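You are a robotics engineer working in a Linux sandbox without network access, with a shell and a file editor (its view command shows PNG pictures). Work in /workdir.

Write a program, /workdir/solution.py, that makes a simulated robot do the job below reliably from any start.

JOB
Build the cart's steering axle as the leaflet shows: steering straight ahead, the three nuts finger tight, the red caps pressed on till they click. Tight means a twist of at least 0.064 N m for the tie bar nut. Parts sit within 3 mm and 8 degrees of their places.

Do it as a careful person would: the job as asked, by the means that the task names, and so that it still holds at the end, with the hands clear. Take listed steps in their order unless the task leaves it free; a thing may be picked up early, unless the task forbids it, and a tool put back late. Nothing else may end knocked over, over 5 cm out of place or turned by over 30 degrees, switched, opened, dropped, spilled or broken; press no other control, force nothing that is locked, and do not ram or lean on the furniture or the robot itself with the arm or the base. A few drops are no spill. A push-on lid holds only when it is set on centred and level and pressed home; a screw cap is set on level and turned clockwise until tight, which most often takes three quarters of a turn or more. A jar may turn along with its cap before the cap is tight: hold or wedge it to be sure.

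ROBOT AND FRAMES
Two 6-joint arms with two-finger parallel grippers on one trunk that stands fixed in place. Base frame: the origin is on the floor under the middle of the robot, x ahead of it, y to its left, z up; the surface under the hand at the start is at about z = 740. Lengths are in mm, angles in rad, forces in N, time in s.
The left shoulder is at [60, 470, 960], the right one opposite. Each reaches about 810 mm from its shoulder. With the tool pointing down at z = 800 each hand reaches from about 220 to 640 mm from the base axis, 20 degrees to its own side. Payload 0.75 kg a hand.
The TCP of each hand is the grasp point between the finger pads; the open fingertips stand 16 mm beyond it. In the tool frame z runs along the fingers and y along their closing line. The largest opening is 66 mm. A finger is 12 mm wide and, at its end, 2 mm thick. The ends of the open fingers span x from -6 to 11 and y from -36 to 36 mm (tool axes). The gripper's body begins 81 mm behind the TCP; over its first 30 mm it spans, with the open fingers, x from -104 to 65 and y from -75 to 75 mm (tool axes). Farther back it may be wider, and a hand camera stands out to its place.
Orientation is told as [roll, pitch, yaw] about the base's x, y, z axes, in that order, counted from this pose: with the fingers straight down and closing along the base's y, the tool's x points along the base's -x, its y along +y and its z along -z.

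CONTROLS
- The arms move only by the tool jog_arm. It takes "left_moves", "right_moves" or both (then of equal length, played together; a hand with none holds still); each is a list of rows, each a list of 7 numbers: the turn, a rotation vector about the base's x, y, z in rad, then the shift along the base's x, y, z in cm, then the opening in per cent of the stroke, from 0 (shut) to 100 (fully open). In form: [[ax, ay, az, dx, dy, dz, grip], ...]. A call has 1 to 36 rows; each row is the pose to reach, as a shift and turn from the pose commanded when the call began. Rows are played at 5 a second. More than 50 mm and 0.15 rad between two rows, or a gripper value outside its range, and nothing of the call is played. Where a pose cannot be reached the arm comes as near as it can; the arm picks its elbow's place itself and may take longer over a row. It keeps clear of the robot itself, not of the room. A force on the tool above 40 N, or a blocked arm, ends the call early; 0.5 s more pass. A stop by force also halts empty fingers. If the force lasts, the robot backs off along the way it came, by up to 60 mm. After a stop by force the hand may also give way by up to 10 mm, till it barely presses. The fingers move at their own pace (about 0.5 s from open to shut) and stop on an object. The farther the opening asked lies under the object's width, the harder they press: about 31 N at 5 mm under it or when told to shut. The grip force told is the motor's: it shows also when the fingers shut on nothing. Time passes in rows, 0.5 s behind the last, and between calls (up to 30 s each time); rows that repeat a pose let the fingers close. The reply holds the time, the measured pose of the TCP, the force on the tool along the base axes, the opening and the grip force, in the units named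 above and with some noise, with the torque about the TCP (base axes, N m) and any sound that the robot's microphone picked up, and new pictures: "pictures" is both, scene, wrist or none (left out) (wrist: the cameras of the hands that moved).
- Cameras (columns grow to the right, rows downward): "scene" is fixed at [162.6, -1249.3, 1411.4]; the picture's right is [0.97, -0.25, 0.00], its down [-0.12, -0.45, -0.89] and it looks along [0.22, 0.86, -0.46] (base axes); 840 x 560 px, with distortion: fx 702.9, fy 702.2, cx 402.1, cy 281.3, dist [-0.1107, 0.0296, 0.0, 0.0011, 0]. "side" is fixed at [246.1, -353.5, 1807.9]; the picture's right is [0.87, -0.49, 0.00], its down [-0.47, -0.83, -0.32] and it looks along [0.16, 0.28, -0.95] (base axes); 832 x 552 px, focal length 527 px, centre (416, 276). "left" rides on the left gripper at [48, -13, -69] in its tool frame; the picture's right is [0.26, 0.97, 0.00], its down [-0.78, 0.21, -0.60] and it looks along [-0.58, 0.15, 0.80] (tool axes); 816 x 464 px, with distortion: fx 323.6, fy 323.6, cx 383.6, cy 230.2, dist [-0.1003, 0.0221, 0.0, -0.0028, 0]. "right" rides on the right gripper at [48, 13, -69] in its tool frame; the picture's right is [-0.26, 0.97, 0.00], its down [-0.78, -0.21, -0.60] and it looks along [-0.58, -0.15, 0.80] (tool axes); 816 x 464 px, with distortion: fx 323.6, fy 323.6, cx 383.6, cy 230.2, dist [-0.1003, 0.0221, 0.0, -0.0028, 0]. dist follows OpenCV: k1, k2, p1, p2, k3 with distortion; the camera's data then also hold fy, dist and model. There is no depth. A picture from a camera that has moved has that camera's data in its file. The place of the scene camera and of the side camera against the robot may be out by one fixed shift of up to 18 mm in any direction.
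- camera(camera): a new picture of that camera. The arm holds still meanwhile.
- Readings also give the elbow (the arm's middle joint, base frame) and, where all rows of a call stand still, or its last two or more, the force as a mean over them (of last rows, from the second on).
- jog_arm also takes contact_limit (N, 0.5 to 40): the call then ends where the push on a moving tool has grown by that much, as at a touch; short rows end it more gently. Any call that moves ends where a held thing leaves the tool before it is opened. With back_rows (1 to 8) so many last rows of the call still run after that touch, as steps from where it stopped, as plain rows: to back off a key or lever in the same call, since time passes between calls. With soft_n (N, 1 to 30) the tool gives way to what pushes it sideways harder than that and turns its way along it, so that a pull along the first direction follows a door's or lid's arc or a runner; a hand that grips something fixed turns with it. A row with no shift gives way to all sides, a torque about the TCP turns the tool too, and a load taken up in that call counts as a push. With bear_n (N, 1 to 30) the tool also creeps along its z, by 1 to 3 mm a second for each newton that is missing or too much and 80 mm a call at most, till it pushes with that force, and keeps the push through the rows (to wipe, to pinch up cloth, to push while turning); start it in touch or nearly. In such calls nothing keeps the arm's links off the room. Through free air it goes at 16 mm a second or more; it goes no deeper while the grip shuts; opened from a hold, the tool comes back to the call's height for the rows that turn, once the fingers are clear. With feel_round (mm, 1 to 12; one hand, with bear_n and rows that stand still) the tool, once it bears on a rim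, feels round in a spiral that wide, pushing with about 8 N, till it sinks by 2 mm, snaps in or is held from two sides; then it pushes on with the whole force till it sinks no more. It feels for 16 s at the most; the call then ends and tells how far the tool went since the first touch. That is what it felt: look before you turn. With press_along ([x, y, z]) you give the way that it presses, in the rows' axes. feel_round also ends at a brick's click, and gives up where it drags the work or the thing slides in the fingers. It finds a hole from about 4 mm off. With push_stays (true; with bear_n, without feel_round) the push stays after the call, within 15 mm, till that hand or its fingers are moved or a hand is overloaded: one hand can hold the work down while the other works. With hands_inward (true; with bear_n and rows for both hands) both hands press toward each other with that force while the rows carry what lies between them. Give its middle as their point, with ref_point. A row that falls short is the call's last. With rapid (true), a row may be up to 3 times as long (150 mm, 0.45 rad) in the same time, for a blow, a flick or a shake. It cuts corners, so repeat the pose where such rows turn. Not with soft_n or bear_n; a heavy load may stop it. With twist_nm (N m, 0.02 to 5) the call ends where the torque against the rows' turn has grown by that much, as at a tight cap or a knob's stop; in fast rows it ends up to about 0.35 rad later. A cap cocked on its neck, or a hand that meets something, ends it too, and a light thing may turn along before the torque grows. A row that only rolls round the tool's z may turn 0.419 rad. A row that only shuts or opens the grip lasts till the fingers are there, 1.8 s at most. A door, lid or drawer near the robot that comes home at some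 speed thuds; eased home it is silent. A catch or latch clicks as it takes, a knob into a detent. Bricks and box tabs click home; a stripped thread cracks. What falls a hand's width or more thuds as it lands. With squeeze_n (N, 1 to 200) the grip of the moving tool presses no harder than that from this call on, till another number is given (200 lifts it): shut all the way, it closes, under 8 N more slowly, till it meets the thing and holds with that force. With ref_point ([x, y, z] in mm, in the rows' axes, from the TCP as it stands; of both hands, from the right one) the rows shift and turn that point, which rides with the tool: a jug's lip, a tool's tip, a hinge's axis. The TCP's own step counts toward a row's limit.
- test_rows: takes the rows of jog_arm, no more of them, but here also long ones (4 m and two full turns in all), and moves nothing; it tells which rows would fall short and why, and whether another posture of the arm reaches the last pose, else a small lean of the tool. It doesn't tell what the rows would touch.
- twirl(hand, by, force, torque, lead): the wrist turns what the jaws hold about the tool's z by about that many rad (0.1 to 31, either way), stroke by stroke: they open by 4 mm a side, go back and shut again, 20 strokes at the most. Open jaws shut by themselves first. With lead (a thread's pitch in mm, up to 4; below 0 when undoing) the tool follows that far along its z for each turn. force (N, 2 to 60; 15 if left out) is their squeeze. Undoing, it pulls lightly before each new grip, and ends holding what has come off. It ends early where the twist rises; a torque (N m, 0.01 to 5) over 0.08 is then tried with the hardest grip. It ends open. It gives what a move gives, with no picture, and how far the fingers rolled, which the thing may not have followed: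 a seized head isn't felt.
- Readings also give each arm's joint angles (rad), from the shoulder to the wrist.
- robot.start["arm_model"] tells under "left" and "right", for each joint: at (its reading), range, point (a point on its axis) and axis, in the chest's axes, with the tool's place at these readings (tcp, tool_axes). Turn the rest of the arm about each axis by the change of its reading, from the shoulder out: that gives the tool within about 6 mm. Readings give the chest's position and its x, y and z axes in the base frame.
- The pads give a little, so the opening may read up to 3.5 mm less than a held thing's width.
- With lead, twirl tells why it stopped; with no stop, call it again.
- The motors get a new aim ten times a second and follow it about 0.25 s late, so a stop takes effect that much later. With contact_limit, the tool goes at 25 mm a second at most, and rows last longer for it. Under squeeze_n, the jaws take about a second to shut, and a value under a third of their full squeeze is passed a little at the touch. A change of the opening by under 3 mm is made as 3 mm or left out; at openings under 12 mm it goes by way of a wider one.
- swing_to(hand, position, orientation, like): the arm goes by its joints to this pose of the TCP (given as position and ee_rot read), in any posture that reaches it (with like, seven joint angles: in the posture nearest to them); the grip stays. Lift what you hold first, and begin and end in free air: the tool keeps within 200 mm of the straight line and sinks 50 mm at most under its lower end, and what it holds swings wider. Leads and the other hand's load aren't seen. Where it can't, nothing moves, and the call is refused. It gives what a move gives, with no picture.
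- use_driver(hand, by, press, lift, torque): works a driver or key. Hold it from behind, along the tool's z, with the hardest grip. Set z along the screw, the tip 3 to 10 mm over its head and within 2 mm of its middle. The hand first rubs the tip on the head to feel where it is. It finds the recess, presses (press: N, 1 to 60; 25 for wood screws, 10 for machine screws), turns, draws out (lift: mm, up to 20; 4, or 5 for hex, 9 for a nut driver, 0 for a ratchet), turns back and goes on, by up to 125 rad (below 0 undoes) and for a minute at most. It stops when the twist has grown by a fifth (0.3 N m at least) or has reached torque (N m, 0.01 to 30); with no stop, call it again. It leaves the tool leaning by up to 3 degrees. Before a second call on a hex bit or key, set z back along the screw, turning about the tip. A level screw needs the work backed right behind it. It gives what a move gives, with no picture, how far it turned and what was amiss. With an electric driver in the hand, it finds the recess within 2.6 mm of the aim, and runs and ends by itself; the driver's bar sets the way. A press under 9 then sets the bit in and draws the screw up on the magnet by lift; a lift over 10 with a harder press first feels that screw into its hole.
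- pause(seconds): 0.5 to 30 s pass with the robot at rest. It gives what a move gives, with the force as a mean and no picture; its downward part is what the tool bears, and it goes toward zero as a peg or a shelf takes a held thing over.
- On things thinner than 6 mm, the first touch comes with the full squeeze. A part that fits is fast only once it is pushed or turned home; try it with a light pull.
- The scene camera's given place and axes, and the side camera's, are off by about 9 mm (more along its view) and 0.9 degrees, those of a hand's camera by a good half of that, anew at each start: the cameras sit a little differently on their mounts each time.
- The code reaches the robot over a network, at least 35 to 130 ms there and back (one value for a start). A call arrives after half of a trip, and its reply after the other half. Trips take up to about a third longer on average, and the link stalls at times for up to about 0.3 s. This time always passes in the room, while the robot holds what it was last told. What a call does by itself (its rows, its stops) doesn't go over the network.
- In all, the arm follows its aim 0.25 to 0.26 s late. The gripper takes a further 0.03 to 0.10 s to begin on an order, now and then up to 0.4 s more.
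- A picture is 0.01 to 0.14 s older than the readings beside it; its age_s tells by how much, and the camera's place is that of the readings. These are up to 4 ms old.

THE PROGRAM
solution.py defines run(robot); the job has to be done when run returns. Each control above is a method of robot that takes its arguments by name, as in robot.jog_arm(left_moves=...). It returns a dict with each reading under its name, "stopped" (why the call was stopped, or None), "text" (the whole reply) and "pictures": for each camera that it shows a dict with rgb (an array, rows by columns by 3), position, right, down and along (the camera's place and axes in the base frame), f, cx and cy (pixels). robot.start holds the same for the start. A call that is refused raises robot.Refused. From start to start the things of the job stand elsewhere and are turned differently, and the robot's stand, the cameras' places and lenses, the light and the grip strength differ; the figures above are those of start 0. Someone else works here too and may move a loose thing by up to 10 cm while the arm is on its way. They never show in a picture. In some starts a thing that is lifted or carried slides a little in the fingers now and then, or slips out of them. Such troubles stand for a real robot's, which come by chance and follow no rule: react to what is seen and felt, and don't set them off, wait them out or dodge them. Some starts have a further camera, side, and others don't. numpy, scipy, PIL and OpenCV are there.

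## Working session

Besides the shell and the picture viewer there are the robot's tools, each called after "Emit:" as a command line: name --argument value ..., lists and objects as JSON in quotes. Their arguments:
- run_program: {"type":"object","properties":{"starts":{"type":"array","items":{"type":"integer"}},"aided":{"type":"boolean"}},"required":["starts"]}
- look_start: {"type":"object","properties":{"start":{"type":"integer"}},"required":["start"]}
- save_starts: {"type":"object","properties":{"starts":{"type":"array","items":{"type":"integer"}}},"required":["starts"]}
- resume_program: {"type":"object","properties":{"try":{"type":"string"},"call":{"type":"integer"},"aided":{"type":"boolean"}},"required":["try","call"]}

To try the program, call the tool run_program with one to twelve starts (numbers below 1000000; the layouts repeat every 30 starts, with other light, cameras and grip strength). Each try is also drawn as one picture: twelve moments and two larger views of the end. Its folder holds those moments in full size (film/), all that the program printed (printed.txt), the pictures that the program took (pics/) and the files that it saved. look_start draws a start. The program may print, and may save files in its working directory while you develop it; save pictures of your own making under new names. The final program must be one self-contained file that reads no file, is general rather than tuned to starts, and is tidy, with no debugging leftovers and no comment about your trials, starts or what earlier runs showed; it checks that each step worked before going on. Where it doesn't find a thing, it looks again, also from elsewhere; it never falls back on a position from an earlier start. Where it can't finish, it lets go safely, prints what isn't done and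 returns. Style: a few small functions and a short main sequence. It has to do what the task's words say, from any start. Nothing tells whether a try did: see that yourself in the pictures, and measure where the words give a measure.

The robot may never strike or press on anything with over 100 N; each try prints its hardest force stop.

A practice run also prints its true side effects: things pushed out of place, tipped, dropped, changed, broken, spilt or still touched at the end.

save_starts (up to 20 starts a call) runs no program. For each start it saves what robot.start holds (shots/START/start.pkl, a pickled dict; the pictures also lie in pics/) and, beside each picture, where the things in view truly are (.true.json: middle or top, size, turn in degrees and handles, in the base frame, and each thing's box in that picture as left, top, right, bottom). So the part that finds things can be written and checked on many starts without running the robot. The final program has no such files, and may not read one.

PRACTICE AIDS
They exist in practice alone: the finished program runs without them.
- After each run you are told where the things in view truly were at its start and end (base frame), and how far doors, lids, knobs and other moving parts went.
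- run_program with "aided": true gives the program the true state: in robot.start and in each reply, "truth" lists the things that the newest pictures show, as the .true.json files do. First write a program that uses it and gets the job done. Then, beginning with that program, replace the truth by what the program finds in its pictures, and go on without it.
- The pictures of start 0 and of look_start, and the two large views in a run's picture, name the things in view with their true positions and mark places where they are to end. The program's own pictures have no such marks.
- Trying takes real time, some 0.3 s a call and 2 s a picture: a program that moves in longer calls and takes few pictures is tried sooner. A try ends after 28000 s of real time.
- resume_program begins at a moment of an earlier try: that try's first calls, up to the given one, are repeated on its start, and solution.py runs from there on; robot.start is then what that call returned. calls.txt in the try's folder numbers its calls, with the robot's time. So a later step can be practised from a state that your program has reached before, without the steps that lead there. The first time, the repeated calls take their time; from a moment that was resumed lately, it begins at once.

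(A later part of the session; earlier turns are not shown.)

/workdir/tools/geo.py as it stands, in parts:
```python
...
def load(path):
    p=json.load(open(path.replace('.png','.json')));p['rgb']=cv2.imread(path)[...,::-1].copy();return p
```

```bash
cd /workdir && cat src/f_finding.py tools/lib.py /tmp/s1.py /tmp/cal.py
```

```text
# ---------------------------------------------------------------- finding the parts

class Part:
    def __init__(self, kind, T):
        self.kind, self.pose, self.fitted = kind, T, False

    @property
    def middle(self):
        return carry(self.pose, self.kind.middle)

    @property
    def tilt(self):
        return angle_between(self.pose[:3, 2], Z)


class Relief:
    """The height of a scene over a grid."""
    CELL, CORNER, SHAPE = 1.5, np.array([-260.0, -760.0]), (500, 1014)

    def __init__(self, scene, base=None):
        self.heights = np.full(self.SHAPE, TABLE_TOP, 'f4') if base is None else base.heights.copy()
        self.grown = {0: self.heights}
        for solids, T in scene:
            for solid in solids:
                cells = self.cells(carry(T, solid.corners))
                region = tuple(slice(low, high + 1) for low, high in zip(cells.min(1), cells.max(1)))
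                ground = np.mgrid[region].reshape(2, -1).T * self.CELL + self.CORNER
                eye = np.r_[ground.mean(0), 1e5]
                rays = unit(np.c_[ground, np.zeros(len(ground))] - eye)
                tops = eye[2] + rays[:, 2] * cast(eye, rays, [([solid], T)])[0]
                self.heights[region] = np.maximum(self.heights[region], tops.reshape(self.heights[region].shape))

    def cells(self, points):
        cells = ((points[..., :2] - self.CORNER) / self.CELL).round().astype(int)
        return np.moveaxis(cells.clip(0, np.array(self.SHAPE) - 1), -1, 0)

    def under(self, points, margin=0):
        """The greatest height within a margin of each point."""
        if margin not in self.grown:
            size = 2 * round(margin / self.CELL) + 1
            self.grown[margin] = cv2.dilate(self.heights, cv2.getStructuringElement(cv2.MORPH_ELLIPSE, (size, size)))
        return self.grown[margin][tuple(self.cells(points))]

    def clearance(self, points, margin=0):
        return (points[..., 2] - self.under(points, margin)).min(-1)


JIG_RELIEF = Relief([(JIG[1:], np.eye(4))])


class Patch:
    """The piece of a picture round a place, as evidence for colours: 1 for, -1 against, 0 if explained or hidden."""
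    SIZE = 101

    def __init__(self, view, middle, radius, scene):
        self.eye, self.distance, self.scale = view.eye, norm(middle - view.eye), (self.SIZE - 1) / 2 / radius
        self.axes = righting(view.eye - middle)
        grid = (np.mgrid[:self.SIZE, :self.SIZE].reshape(2, -1).T - self.SIZE // 2) / self.scale
        points = middle + grid @ self.axes[:2]
        far, met = cast(view.eye, unit(points - view.eye), scene + view.fingers)
        self.far, self.met = (a.reshape(self.SIZE, -1) for a in (far, met))
        pixels = view.pixels(points).reshape(self.SIZE, -1, 2)
        self.inside = view.inside(pixels) & (norm(view.flat(points), axis=1) < 1.8).reshape(self.SIZE, -1)
        self.stretch = norm(points - view.eye, axis=1).reshape(self.SIZE, -1) / self.distance
        self.channels, self.images = view.colours(pixels), {}

    def evidence(self, colour):
        if colour not in self.images:
            image = TESTS[colour](*self.channels).clip(-1, 1)
            alike = [colour, 'paper', 'hand', ''] + ['mirror', 'rim', 'white'] * (colour in ('white', 'rim', 'brass'))
            explained = ndimage.binary_dilation(np.isin(self.met, alike), iterations=max(1, round(1.5 * self.scale)))
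            image = np.where(explained, image.clip(None, 0), image)
            image[ndimage.binary_fill_holes(image > 0) & (image <= 0)] = 0.6
            self.images[colour] = cv2.GaussianBlur(image.astype('f4'), (0, 0), 0.8)
        return self.images[colour]

    def project(self, points):
        """The cells that points fall on, and whether they can be seen."""
        local = (points - self.eye) @ self.axes.T
        cells = (local[..., :2] * (self.distance * self.scale / -local[..., 2:]) + self.SIZE / 2).astype(int)
        cells = tuple(np.moveaxis(cells.clip(0, self.SIZE - 1), -1, 0))
        return cells, self.inside[cells] & (self.far[cells] > self.stretch[cells] * -local[..., 2] - 8)

    def vote(self, colour, points, areas):
        """The evidence over the area that each set of surface patches covers, and that area."""
        cells, seen = self.project(points)
        covered = (areas @ self.axes[2]).clip(0)
        if colour in ('white', 'rim'):
            covered *= (unit(areas)[..., 2] * 2 + (0.7 if colour == 'white' else -0.3)).clip(0, 1)
        return (self.evidence(colour)[cells] * seen * covered).sum(-1), (covered * np.where(seen, 1, 0.3)).sum(-1)


def agreement(kind, poses, patches):
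    """For each pose, the area over which the pictures agree with a part's colours less that where they do not, and its area."""
    total = np.zeros((2, len(poses)))
    for colour, points, areas in kind.marks:
        points, areas = carry(poses, points), areas @ np.swapaxes(poses[:, :3, :3], 1, 2)
        total += np.sum([patch.vote(colour, points, areas) for patch in patches], 0)
    return total


def posed(kind, middles, rotations):
    return pose(middles - rotations @ kind.middle, rotations)


def rested(kind, poses, relief):
    return shifted(poses, -relief.clearance(carry(poses, kind.skin))[..., None] * Z)


def search(kind, guess, spread, tilts, patches, relief):
    """The pose near a guessed middle, at rest with about one of these tilts, that agrees best with the pictures."""
    random, count = np.random.default_rng(0), 500 if kind.turns > 1 else 2500
    first, last = random.uniform(-np.pi, np.pi, (2, count)) * (0.1 if kind is LEAFLET else 1)
    rotations = Rotation.from_euler('ZYZ', np.c_[first, random.choice(tilts, count), last]).as_matrix()
    poses = rested(kind, posed(kind, guess + random.normal(0, spread / 2, (count, 3)), rotations), relief)
    shift, angle, free = spread / 3, 0.35, Z if len(tilts) == 1 else 1
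    for _ in range(9):
        overlap, area = agreement(kind, poses, patches)
        afloat = abs(relief.clearance(carry(poses, kind.skin)))
        best = poses[np.argsort(0.025 * afloat.clip(0, 8) * area.mean() - overlap)[:20]]
        shift, angle, children = shift * 0.7, angle * 0.72, best[(random.random(200) ** 2 * 20).astype(int)]
        middles = carry(children, [kind.middle])[:, 0] + random.normal(0, shift, (200, 3)) * (1, 1, 0.5)
        children = posed(kind, middles, turn(random.normal(0, angle, (200, 3)) * free) @ children[:, :3, :3])
        floating = 0 if len(tilts) == 1 else 80
        poses = np.concatenate([best, children[:floating], rested(kind, children[floating:], relief)])
    return best[0]


def refine(kind, T, views, scene, spread, reaches, frame=None):
    """Fits a pose to the part's edges, free by a spread of shifts and turns in a frame. Gives it and the share that fits."""
    frame = pose(carry(T, kind.middle)) if frame is None else frame
    change, own = np.zeros(6), inverse(frame) @ T
    for reach in reaches:
        T = frame @ nudge(change) @ own
        edges = [view.edges(kind.solids, T, scene + [(kind.solids, T)], reach) for view in views]

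        def misses(six):
            return np.concatenate([view.misses(found, frame @ nudge(six) @ own) for view, found in zip(views, edges)])
        change = solve(misses, change, np.zeros(6), np.maximum(spread, 1e-4), max(reach / 3, 0.6), 5)[0]
    return frame @ nudge(change) @ own, np.exp(-misses(change) ** 2).sum() / max(sum(len(found[0]) for found in edges), 12)


def flipped(kind, T):
    return T @ pose(Z * kind.height, turn(X * np.pi))


def hollowness(T, views):
    """How much darker the middle of a cap's lower face looks than its rim, in the views that show that face."""
    values = []
    for view in views:
        if unit(T[:3, 3] - view.eye) @ T[:3, 2] > 0.25:
            rings = np.array([np.c_[circle(0, 0, radius), np.zeros(32)] for radius in (4.5, 8.6)])
            inner, outer = view.colours(view.pixels(carry(T, rings)))[0]
            values.append(1 - np.percentile(inner, 25) / max(np.median(outer), 1))
    return values


def right_way_round(kind, T, views):
    """Settles which end of a round part is which."""
    other = flipped(kind, T)
    if kind is CAP:
        votes = [value - 0.2 for value in hollowness(T, views)] + [0.2 - value for value in hollowness(other, views)]
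        return T if sum(votes) >= 0 else other
    return other if kind.even and T[2, 2] < 0 else T


def locate(kind, guess, spread, views, scene, relief):
    """A part's pose near a guessed middle, and how well it agrees with the pictures, up to 1."""
    patches, found = [Patch(view, guess, kind.radius + 1.5 * spread, scene) for view in views], []
    for tilts in kind.rests + [kind.slants]:
        level = len(tilts) == 1
        T = search(kind, guess, spread, tilts, patches, relief)
        spreads = [3, 3, 0.4, 0, 0, 0.3] if level else [3, 3, 1.5] + [3 / kind.radius] * 3
        T, share = refine(kind, T, views, scene, spreads, (5, 3, 2))
        overlap, area = agreement(kind, T[None], patches)[:, 0]
        found.append((T, overlap / max(area, 1), max(overlap, 0) * (share + 0.3) * (1.1 if level else 1)))
        if found[0][1] < -0.3:
            break
    T, score, _ = max(found, key=lambda entry: entry[2])
    return right_way_round(kind, T, views), score


def sightings(colour, height, views, scene):
    """The places, most telling first, where the pictures show a colour that the scene does not explain."""
    heat = np.zeros(np.array(Relief.SHAPE) // 4 + 1)
    flat = np.mgrid[-1.5:1.6:0.008, -0.8:0.8:0.008].transpose(1, 2, 0)
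    for view in views:
        pixels = view.distort(flat)
        rays = view.rays(flat[(TESTS[colour](*view.colours(pixels)) > 0.3) & view.inside(pixels)])
        far, met = cast(view.eye, rays, scene + view.fingers)
        keep = np.isin(met, ['board', 'table', 'block', 'stand']) & (far < 520)
        points = view.eye + rays[keep] * (far[keep] + height / rays[keep, 2])[:, None]
        own = np.zeros_like(heat)
        np.add.at(own, tuple(JIG_RELIEF.cells(points) // 4), (far[keep] * 0.008) ** 2)
        heat += np.sqrt(ndimage.gaussian_filter(own, 4 if colour == 'black' else 1.2))
    peaks = np.argwhere((heat == ndimage.maximum_filter(heat, 5)) & (heat > 1))
    places = (peaks[np.argsort(-heat[tuple(peaks.T)])] * 4 + 1.5) * Relief.CELL + Relief.CORNER
    return np.c_[places, JIG_RELIEF.under(places) + height]


def best_views(views, place, scene, count):
    """The nearest views that show a place, from different sides."""
    def shows(view):
        around = place + 10 * np.array([Z, X, -X, Y, -Y])
        far = cast(view.eye, unit(around + 6 * Z - view.eye), scene + view.fingers)[0]
        return view.inside(view.pixels(around), 5).all() and (far > norm(place - view.eye) - 30).sum() >= 4
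    left, chosen = [view for view in views if shows(view)], []
    while left and len(chosen) < count:
        chosen.append(min(left, key=lambda view: norm(view.eye - place) + sum(
            300 * max(0, 0.5 - angle_between(view.eye - place, other.eye - place)) for other in chosen)))
        left.remove(chosen[-1])
    return chosen


class Bench:
    """The jig and the parts that have been found."""
    WANTED = [(TIE_BAR, 1), (YOKE, 1), (LEFT_KNUCKLE, 1), (RIGHT_KNUCKLE, 1), (DRAWBAR_PIN, 1), (CAP, 3), (SPACER, 3),
              (WASHER, 3), (COLLAR, 3), (NUT, 3)]

    def __init__(self):
        self.parts = []

    def of(self, kind):
        return [part for part in self.parts if part.kind is kind]

    def scene(self, without=None):
        return [(JIG, np.eye(4))] + [(part.kind.solids, part.pose) for part in self.parts if part is not without]

    def relief(self, without=None):
        return Relief(self.scene(without)[1:], JIG_RELIEF)

    def missing(self):
        return [kind for kind, count in self.WANTED if len(self.of(kind)) < count]

    def identify(self, kinds, place, spread, views):
        """Adds the part of one of these kinds that the views show at a place, if any."""
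        scene, relief = self.scene(), self.relief()
        views = best_views(views, place, scene, 3)
        if len(views) > 1:
            found = [(*locate(kind, place, spread, views, scene, relief), kind) for kind in kinds]
            T, score, kind = max(found, key=lambda entry: entry[1])
            if score > 0.35:
                self.parts.append(Part(kind, T))

    def take_stock(self, views):
        """Looks in these views for the parts that are missing."""
        if not self.of(LEAFLET):
            self.find_leaflet(views)
        for kind, places in ((TIE_BAR, [BAR_REST]), (WASHER, PEGS)):
            for place in places if not self.of(kind) else []:
                self.identify([kind], place + kind.middle, 6, views)
        for kind, _ in self.WANTED:
            if kind in self.missing():
                rivals = [LEFT_KNUCKLE, RIGHT_KNUCKLE] if kind in (LEFT_KNUCKLE, RIGHT_KNUCKLE) else [kind]
                height = 30 if kind is DRAWBAR_PIN else 5
                for place in sightings(kind.colour, height, views, self.scene())[:8]:
                    if kind in self.missing():
                        spread = 40 if kind.turns == 1 else 30 if kind is DRAWBAR_PIN else 12
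                        self.identify([rival for rival in rivals if rival in self.missing()], place, spread, views)

    def find_leaflet(self, views):
        guess = LEAFLET.middle + (240, -80, 0)
        corners = [best_views(views, np.array([225.0, y, 10.0]), self.scene(), 2) for y in (-290, -80, 130)]
        patches = [Patch(view, guess * (1, 1, 0) - 70 * X, 340, self.scene()) for view in set(sum(corners, []))]
        T = search(LEAFLET, guess, 90, [0], patches, Relief([])) if patches else pose((205, -80, 0))
        self.parts.append(Part(LEAFLET, T))
import glob,pickle,sys,time,os
for _f in sorted(glob.glob('/workdir/src/*.py')): exec(compile(open(_f).read(),_f,'exec'))
np.set_printoptions(precision=2,suppress=True,linewidth=200)
def draw(v,Es,s=1,gamma=.6):
    im=cv2.resize((255*(v.rgb[...,::-1]/255.)**gamma).astype('uint8'),None,fx=s,fy=s,interpolation=cv2.INTER_CUBIC)
    for (own,n,pl,f),T in Es:
      for a,b,k in zip(v.pixels(carry(T,own)),v.distort(pl),f):
        a=tuple(((a+.5)*s-.5).round().astype(int))
        if k: cv2.line(im,a,tuple(((b+.5)*s-.5).round().astype(int)),(0,0,255))
        cv2.circle(im,a,0 if s<3 else 1,(0,255,0) if k else (255,0,255),-1)
    return im[::-1,::-1].copy()
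def tile(ims,path='/workdir/v/a.png',width=1700):
    rows=[[]]
    for i in ims:
        if rows[-1] and sum(a.shape[1] for a in rows[-1])+i.shape[1]>width: rows.append([])
        rows[-1].append(i)
    W=max(sum(i.shape[1] for i in r) for r in rows);out=[]
    for r in rows:
        H=max(i.shape[0] for i in r);a=np.hstack([np.pad(i,((0,H-len(i)),(0,0),(0,0))) for i in r]);out.append(np.pad(a,((0,2),(0,W-a.shape[1]),(0,0))))
    cv2.imwrite(path,np.vstack(out))
def dataset(run,hand,tags=('view',)):
    d=pickle.load(open(f'/workdir/runs/{run}/log.pkl','rb'))
    class R: start={**d['log'][0],'arm_model':d['model']}
    arm=Arm(R,hand);V=[]
    for e in d['log']:
        if e['hand']==hand and e['tag'] in tags and 'img' in e:
            arm.read({**e,'pictures':{hand:{**e['cam'],'rgb':cv2.imread(f'/workdir/runs/{run}/'+e['img'])[...,::-1]}}});V.append(arm.look())
    return arm,V
RUNS=['006_start0','007_start13','007_start22','007_start34','007_start47']
import json
def truth(n):
    th={}
    for f in sorted(glob.glob(f'/workdir/shots/{n%30}/pics/*.true.json')):
        for t in json.load(open(f))['things']: th[t['name'],tuple(t['centre'])]=t
    o=np.array([t['centre'] for t in th.values() if t['name']=='steering tie bar'][0])-[151,0,16]
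    return [{**t,'p':np.array(t['centre'])-o} for t in th.values()]
def calibrated(run):
    E=pickle.load(open('/workdir/v/errs.pkl','rb'));out=[]
    for hand in('left','right'):
        arm,V=dataset(run,hand);arm.errors=E[run,hand]
        for v in V: arm.place_view(v)
        out+=V
    return out
def sees(v,p,m=15): return bool(v.inside(v.pixels(p),m)) and np.isinf(cast(v.eye,unit(p+np.array([[0,0,0],[12,0,0],[-12,0,0],[0,12,0],[0,-12,0]])-v.eye),v.fingers)[0]).all()
def crop(v,p,r=20,n=120):
    u=v.pixels(p);k=r*323/carry(inverse(v.camera),p)[2]/n*2
    M=np.array([[-k,0,u[0]+k*n/2],[0,-k,u[1]+k*n/2]])
    return cv2.warpAffine((v.rgb*v.balance()).clip(0,255).astype('uint8')[...,::-1],M,(n,n),flags=cv2.INTER_CUBIC|cv2.WARP_INVERSE_MAP)
def sweep(V,P,n=12,q=50):
    mid=P.reshape(-1,3).mean(0);st=[]
    for v in sorted(V,key=lambda v:norm(v.eye-mid)):
        u=v.pixels(P);ok=v.inside(u)&(norm(v.flat(P),axis=-1)<1.8)
        if ok.mean()<.15: continue
        s=P[::4,::4];free=np.isinf(cast(v.eye,unit(s.reshape(-1,3)-v.eye),v.fingers)[0]).reshape(s.shape[:2])
        ok&=cv2.resize(cv2.erode(free.astype('uint8'),np.ones((3,3))),P.shape[1::-1],interpolation=0)>0
        if ok.mean()<.15: continue
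        st.append(np.where(ok[...,None],v.sample(v.rgb,u)*v.balance(),np.nan).astype('f4'))
        if len(st)>=n: break
    st=np.sort(np.array(st),0);k=(np.isfinite(st).sum(0,keepdims=True)-1).clip(0)*q//100
    return np.nan_to_num(np.take_along_axis(st,k,0)[0]).clip(0,255).astype('uint8')[...,::-1].copy()
def top(V,x0,x1,y0,y1,z,s,T=np.eye(4),tick=20,gamma=1,**k):
    A,B=np.meshgrid(np.arange(x1,x0,-1/s),np.arange(y1,y0,-1/s),indexing='ij')
    im=(255*(sweep(V,carry(T,np.stack([A,B,0*A+z],-1)),**k)/255.)**gamma).astype('uint8')
    for x in range(-(-x0//tick)*tick,x1,tick): cv2.line(im,(0,int((x1-x)*s)),(8,int((x1-x)*s)),(0,255,0));cv2.putText(im,str(x),(9,int((x1-x)*s)+4),0,.35,(255,0,0))
    for y in range(-(-y0//tick)*tick,y1,tick): cv2.line(im,(int((y1-y)*s),0),(int((y1-y)*s),8),(0,255,0));cv2.putText(im,str(y),(int((y1-y)*s)-10,18),0,.35,(255,0,0))
    return im
def overlay(v,kind,T,scene,r=None,n=240,reach=2.5):
    p=carry(T,kind.middle);u=v.pixels(p);k=(r or kind.radius*1.4)*323/carry(inverse(v.camera),p)[2]/n*2
    M=np.array([[-k,0,u[0]+k*n/2],[0,-k,u[1]+k*n/2]])
    im=cv2.warpAffine((255*((v.rgb*v.balance()).clip(0,255)/255)**.7).astype('uint8')[...,::-1],M,(n,n),flags=cv2.INTER_CUBIC|cv2.WARP_INVERSE_MAP)
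    own,nn,pl,f=v.edges(kind.solids,T,scene+[(kind.solids,T)],reach);to=lambda a:tuple(((M[:,2]-a)/k).round().astype(int))
    for a,b,g in zip(v.pixels(carry(T,own)),v.distort(pl),f):
        if g: cv2.line(im,to(a),to(b),(0,0,255))
        cv2.circle(im,to(a),0,(0,255,0) if g else (255,0,255),-1)
    return im
exec(open('/workdir/tools/lib.py').read())
ims=[];_loc=locate
def locate(kind,g,*a):
    T,s=_loc(kind,g,*a)
    if s<.35: print('   no',kind.name,g.round(),round(s,2))
    SC[T.tobytes()]=s;return T,s
SC={}
for run in [RUNS[int(a)] for a in sys.argv[1:]]:
    V=calibrated(run)[::2];B=Bench();t=time.time();B.take_stock(V);tr=truth(int(run.split('start')[1]));print(run,round(time.time()-t),[k.name for k in B.missing()])
    for p in B.parts:
        n=min(tr,key=lambda t:norm(t['p']-p.middle));print(' ',p.kind.name,p.middle.round(1),round(np.degrees(p.tilt)),round(SC.get(p.pose.tobytes(),0),2),'|',*((n['name'][-8:],(p.middle-n['p']).round(),n['tilt']) if norm(n['p']-p.middle)<20 else ()),round(np.degrees(yaw_of(p.pose))))
        if p.kind is not LEAFLET:
            for v in best_views(V,p.middle,B.scene(p),1): ims.append(overlay(v,p.kind,p.pose,B.scene(p),n=140 if p.kind.turns>1 else 280))
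tile(sorted(ims,key=len))
exec(open('/workdir/tools/lib.py').read())
out={}
for run in RUNS:
  for hand in('left','right'):
    arm,V=dataset(run,hand);t=time.time()
    sc=[find_beam(v) for v in V[:6]];print(run,hand,[(round(float(s),2),int(T[0,3])) for s,T in sc])
    k=int(np.argmax([s for s,T in sc]));T=sc[k][1];V.insert(0,V.pop(k))
    prior=arm.errors.copy();prior[:3]-=T[:3,3];arm.errors[:3]=carry(inverse(T),arm.shoulder);arm.errors[3]-=yaw_of(T)
    for n in range(1,9): f=fit_errors(arm,V[:n],prior,[20,12,7,4] if n<5 else [10,5])
    f=fit_errors(arm,V[:8],prior,[3,2.5]);S=np.r_[1,1,1,[1e3]*6,[1]*6,[1e3]*3];print('  8',arm.errors*S,f,round(time.time()-t,1));e8=arm.errors.copy()
    f=fit_errors(arm,V,prior,[3.9,3,2.5]);print(' 34',arm.errors*S,f.min().round(2),np.median(f).round(2));out[run,hand]=arm.errors
    print('   tool diff',np.array([gap(arm.tool(q),arm.tool(q,e8))[:3] for q in [arm.joints(pose(p,turn(Z*-arm.side*.7)@DOWN)) for p in [(0,140*arm.side,80),(100,350*arm.side,10),(-130,350*arm.side,10)]]]).ravel())
pickle.dump(out,open('/workdir/v/errs.pkl','wb'))
```

View /workdir/start0/pics/000_side.png

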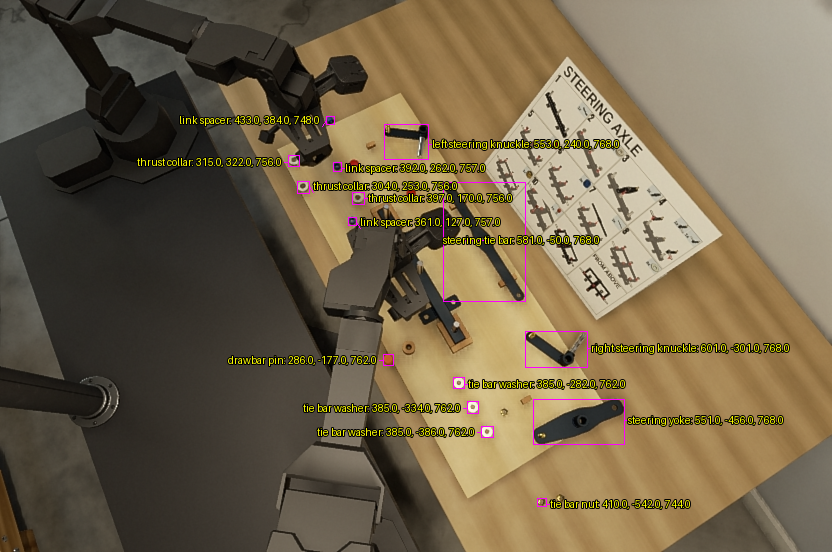

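```bash
cd /workdir && ls v | head -80; cat tools/exp1.py tools/mock.py tools/watchdog.txt tools/exp.sh; ls runs; cat runs/006_start0/printed.txt | tail -5; python3 -c "
import json
for t in json.load(open('shots/0/pics/000_scene.true.json'))['things']: print(t)
"
```

```text
a.png
b.png
cams006.pkl
errs.pkl
finger.pkl
fingerviews.pkl
scenes0.png
scenes1.png
scenes2.png
sfm1.log
import numpy as np, pickle, cv2
from scipy.spatial.transform import Rotation as Rot
R0=np.diag([-1.,1,-1])
def rpy(r,p,y): return Rot.from_euler('xyz',[r,p,y]).as_matrix()@R0
LOG=[]
class Arm:
    def __init__(s,robot,h):
        s.r=robot;s.h=h;st=robot.start;s.sh=np.array([60,470 if h=='left' else -470,960.])
        s.p=np.array(st[h+'_position']);s.R=rpy(*st[h+'_ee_rot']);s.g=100
    def go(s,p,R,g=None,hold=1,tag='',**k):
        if g is not None:s.g=g
        d=np.array(p,float)-s.p;w=Rot.from_matrix(R@s.R.T).as_rotvec()
        n=int(max(1,np.ceil(np.linalg.norm(d)/40),np.ceil(np.linalg.norm(w)/.14)))
        rows=[[*(w*i/n),*(d*i/n/10),s.g] for i in range(1,n+1)]
        rows+=[rows[-1]]*hold
        o=s.r.jog_arm(**{s.h+'_moves':[[float(x) for x in r] for r in rows]},**k)
        s.p=np.array(p,float);s.R=R
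        bad=[k for k in o if 'reach' in k]
        if bad or o['stopped']:
            print(bad,o['stopped'],p); s.p=np.array(o[s.h+'_position']);s.R=rpy(*o[s.h+'_ee_rot'])
        e={k:v for k,v in o.items() if k not in('pictures','text')}
        e.update(hand=s.h,cp=s.p.copy(),cR=s.R.copy(),tag=tag,bad=bool(bad),g=s.g)
        for c,pic in (o.get('pictures') or {}).items():
            e['cam']={k:v for k,v in pic.items() if k!='rgb'};e['img']=f'im{len(LOG):03d}.png';cv2.imwrite(e['img'],pic['rgb'][...,::-1])
        LOG.append(e)
        return o
def run(robot):
    rng=np.random.default_rng(1)
    arms={h:Arm(robot,h) for h in('left','right')}
    try:
      for h,sg in(('left',1),('right',-1)):
        a=arms[h];b=arms['right' if h=='left' else 'left']
        b.go([330,-sg*400,1000],rpy(0,0,0))
        n=0
        for _ in range(3000):
            if n>=34: break
            look=np.array([rng.uniform(400,520),-50+sg*rng.uniform(-20,200),770])
            az=np.arctan2(look[1]-a.sh[1],look[0]-60)
            R=rpy(0,rng.uniform(-0.45,0.35),az)
            R=R@Rot.from_euler('z',rng.uniform(-1.3,1.3)).as_matrix()
            view=R@np.array([-0.38,0.15*sg,0.91]);d=rng.uniform(170,330)
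            p=look-view*d-R@np.array([48,-13*sg,-69])
            W=p-200*R[:,2]
            if p[2]<885 or not 300<np.linalg.norm(W-a.sh)<580 or (p+R@[-104,0,-81])[2]<900 or (p+R@[65,0,-81])[2]<900: continue
            a.go(p,R,pictures='wrist',tag='view',hold=2);n+=1
        # small steps
        R=rpy(0,-0.2,-sg*0.8);p=np.array([440,sg*90.,900])
        a.go(p+[0,0,30],R)
        a.go(p,R)
        for ax in range(3):
            for d in [2]*4+[-2]*8+[2]*4:
                p=p+np.eye(3)[ax]*d
                a.go(p,R,hold=0,tag='step',**({'pictures':'wrist'} if len(LOG)%4==0 else {}))
        for g in(70,45,25,10,0,100): a.go(p,R,g=g,hold=4,tag='grip',pictures='wrist')
        a.go(p+[0,0,80],R)
    finally:
        pickle.dump(dict(log=LOG,model=robot.start['arm_model']),open('log.pkl','wb'))
"""Kinematic stand-in: only to catch crashes and endless loops."""
import sys, pickle, os, importlib.util, numpy as np, tempfile
from scipy.spatial.transform import Rotation as Rot
R0=np.diag([-1.,1,-1])
class Mock:
    class Refused(Exception): pass
    def __init__(s):
        s.start=pickle.load(open('/workdir/shots/0/start.pkl','rb'));s.n=0
        s.p={h:np.array(s.start[h+'_position']) for h in('left','right')}
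        s.R={h:Rot.from_euler('xyz',s.start[h+'_ee_rot']).as_matrix()@R0 for h in s.p};s.g={h:66. for h in s.p}
    def reply(s,pics=()):
        s.n+=1;o={k:v for k,v in s.start.items() if k not in('pictures','arm_model')}
        for h in s.p:
            o[h+'_position']=list(s.p[h]);o[h+'_ee_rot']=list(Rot.from_matrix(s.R[h]@R0).as_euler('xyz'));o[h+'_opening']=s.g[h]
        o['pictures']={c:dict(s.start['pictures'][c]) for c in pics};return o
    def jog_arm(s,left_moves=None,right_moves=None,pictures=None,**k):
        hs=[]
        for h,rows in(('left',left_moves),('right',right_moves)):
            if rows is None: continue
            a=np.array([[0]*7]+rows,float);assert 1<=len(rows)<=36,len(rows)
            if not k.get('rapid'): assert np.linalg.norm(np.diff(a[:,3:6],axis=0),axis=1).max()<=5.0001
            assert 0<=a[:,6].min() and a[:,6].max()<=100
            s.p[h]=s.p[h]+a[-1,3:6]*10;s.R[h]=Rot.from_rotvec(a[-1,:3]).as_matrix()@s.R[h];s.g[h]=a[-1,6]*.66;hs.append(h)
        return s.reply(hs if pictures else ())
    def camera(s,camera): return s.reply([camera])
    def pause(s,**k): return s.reply()
    def twirl(s,**k): return s.reply()
    def test_rows(s,**k): return s.reply()
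    def swing_to(s,**k): return s.reply()
if __name__=='__main__':
    spec=importlib.util.spec_from_file_location('m',os.path.abspath(sys.argv[1]));m=importlib.util.module_from_spec(spec);spec.loader.exec_module(m)
    with tempfile.TemporaryDirectory() as d:
        os.chdir(d);r=Mock();m.run(r);print('mock calls',r.n)

import threading as _th, os as _os, sys as _sys, time as _time, ctypes as _ct
_plain_run = run
def run(robot, limit=LIMIT_S):
    main = _th.get_ident(); done = _th.Event()
    def dog():
        if not done.wait(limit):
            print('WATCHDOG', flush=True)
            _ct.pythonapi.PyThreadState_SetAsyncExc(_ct.c_ulong(main), _ct.py_object(KeyboardInterrupt))
            if not done.wait(90): _os._exit(3)
    _th.Thread(target=dog, daemon=True).start()
    t = _time.time()
    try: _plain_run(robot)
    finally:
        done.set(); print('real s', round(_time.time() - t), 'cpu s', round(_time.process_time()))
#!/bin/bash
# usage: exp.sh file limit_seconds : builds solution.py with the watchdog and dry-runs it
cd /workdir; cat $1 > solution.py; sed "s/LIMIT_S/$2/" tools/watchdog.txt >> solution.py; timeout 200 python3 tools/mock.py solution.py | tail -5
003_start0
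004_start0
005_start0
005_start13
005_start22
006_start0
007_start13
007_start22
007_start34
007_start47
real s 261 cpu s 5
{'name': 'left steering knuckle', 'centre': [553.0, 240.0, 768.0], 'size': [77.0, 99.0, 32.0], 'yaw': 54.0, 'tilt': 0, 'foot_top_z': [752.0, 784.0], 'box': [390, 199, 430, 221]}
{'name': 'right steering knuckle', 'centre': [601.0, -301.0, 768.0], 'size': [77.0, 99.0, 32.0], 'yaw': 23.0, 'tilt': 0, 'foot_top_z': [752.0, 784.0], 'box': [480, 311, 550, 351]}
{'name': 'steering yoke', 'centre': [551.0, -456.0, 768.0], 'size': [46.0, 182.0, 32.0], 'yaw': 80.0, 'tilt': 0, 'foot_top_z': [752.0, 784.0], 'box': [461, 367, 583, 399]}
{'name': 'steering tie bar', 'centre': [581.0, -50.0, 768.0], 'size': [303.0, 34.0, 4.0], 'yaw': -90.0, 'tilt': 0, 'foot_top_z': [766.0, 770.0], 'box': [430, 233, 488, 300]}
{'name': 'thrust collar', 'centre': [397.0, 170.0, 756.0], 'size': [25.0, 24.0, 8.0], 'yaw': 20.0, 'tilt': 0, 'foot_top_z': [752.0, 760.0], 'box': [341, 231, 353, 239]}
{'name': 'link spacer', 'centre': [361.0, 127.0, 757.0], 'size': [16.0, 15.0, 10.0], 'yaw': -2.0, 'tilt': 0, 'foot_top_z': [752.0, 762.0], 'box': [330, 240, 337, 247]}
{'name': 'tie bar washer', 'centre': [385.0, -282.0, 762.0], 'size': [21.0, 21.0, 2.0], 'yaw': -90.0, 'tilt': 0, 'foot_top_z': [761.0, 763.0], 'box': [383, 334, 396, 342]}
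{'name': 'thrust collar', 'centre': [304.0, 253.0, 756.0], 'size': [25.0, 24.0, 8.0], 'yaw': 137.0, 'tilt': 0, 'foot_top_z': [752.0, 760.0], 'box': [294, 221, 306, 228]}
{'name': 'link spacer', 'centre': [392.0, 262.0, 757.0], 'size': [16.0, 15.0, 10.0], 'yaw': 93.0, 'tilt': 0, 'foot_top_z': [752.0, 762.0], 'box': [334, 216, 341, 222]}
{'name': 'tie bar washer', 'centre': [385.0, -334.0, 762.0], 'size': [21.0, 21.0, 2.0], 'yaw': -90.0, 'tilt': 0, 'foot_top_z': [761.0, 763.0], 'box': [391, 351, 404, 359]}
{'name': 'thrust collar', 'centre': [315.0, 322.0, 756.0], 'size': [25.0, 24.0, 8.0], 'yaw': -114.0, 'tilt': 0, 'foot_top_z': [752.0, 760.0], 'box': [296, 210, 307, 217]}
{'name': 'link spacer', 'centre': [433.0, 384.0, 748.0], 'size': [16.0, 15.0, 10.0], 'yaw': 178.0, 'tilt': 90, 'foot_top_z': [740.0, 755.0]}
{'name': 'tie bar washer', 'centre': [385.0, -386.0, 762.0], 'size': [21.0, 21.0, 2.0], 'yaw': -90.0, 'tilt': 0, 'foot_top_z': [761.0, 763.0], 'box': [399, 370, 412, 378]}
{'name': 'drawbar pin', 'centre': [286.0, -177.0, 762.0], 'size': [20.0, 20.0, 44.0], 'yaw': -132.0, 'tilt': 0, 'foot_top_z': [740.0, 784.0], 'box': [315, 302, 326, 326]}
{'name': 'tie bar nut', 'centre': [410.0, -542.0, 744.0], 'size': [15.0, 13.0, 8.0], 'yaw': 70.0, 'tilt': 0, 'foot_top_z': [740.0, 748.0], 'box': [448, 441, 458, 451]}
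{'name': 'kingpin cap', 'centre': [527.0, 36.0, 759.0], 'size': [22.0, 22.0, 14.0], 'yaw': -104.0, 'tilt': 0, 'foot_top_z': [752.0, 766.0], 'box': [415, 248, 425, 257]}
```

```bash
cd /workdir && ls runs/006_start0 | grep -v '^im' | head; ls runs/006_start0/pics | head -12; head -5 runs/006_start0/calls.txt | cut -c1-300; du -sh runs shots; df -h /workdir | tail -1; python3 - <<'E'
import cv2,glob,numpy as np,pickle
d=pickle.load(open('runs/006_start0/log.pkl','rb'))
e=[e for e in d['log'] if 'img' in e][0];print(e['img'],list(e))
a=cv2.imread('runs/006_start0/'+e['img'])
for f in sorted(glob.glob('runs/006_start0/pics/*left*g'))[:3]: print(f,np.abs(cv2.imread(f).astype(int)-a).mean())
E
```

```text
calls.txt
film
film.png
log.pkl
pics
printed.txt
sfm.pkl
solution.py
000_left.json
000_left.png
000_right.json
000_right.png
000_scene.json
000_scene.png
000_side.json
000_side.png
002_left.json
002_left.png
004_left.json
004_left.png
1 2.2 s jog_arm
2 5.5 s jog_arm
3 8.9 s jog_arm
4 10.5 s jog_arm
5 14.2 s jog_arm
611M	runs
213M	shots
/dev/vda        252G  3.1G   79G   4% /
im001.png ['stopped', 'time_s', 'left_position', 'left_ee_rot', 'left_force', 'left_mean force', 'left_torque', 'left_opening', 'left_gripper_force', 'left_joint angles', 'left_elbow', 'right_position', 'right_ee_rot', 'right_force', 'right_mean force', 'right_torque', 'right_opening', 'right_gripper_force', 'right_joint angles', 'right_elbow', "left joints allow a turn about the tool's z of", 'chest position', 'chest axes', 'hand', 'cp', 'cR', 'tag', 'bad', 'g', 'cam', 'img']
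runs/006_start0/pics/000_left.png 45.817623816768084
runs/006_start0/pics/002_left.png 0.0
runs/006_start0/pics/004_left.png 41.6367478025693
```

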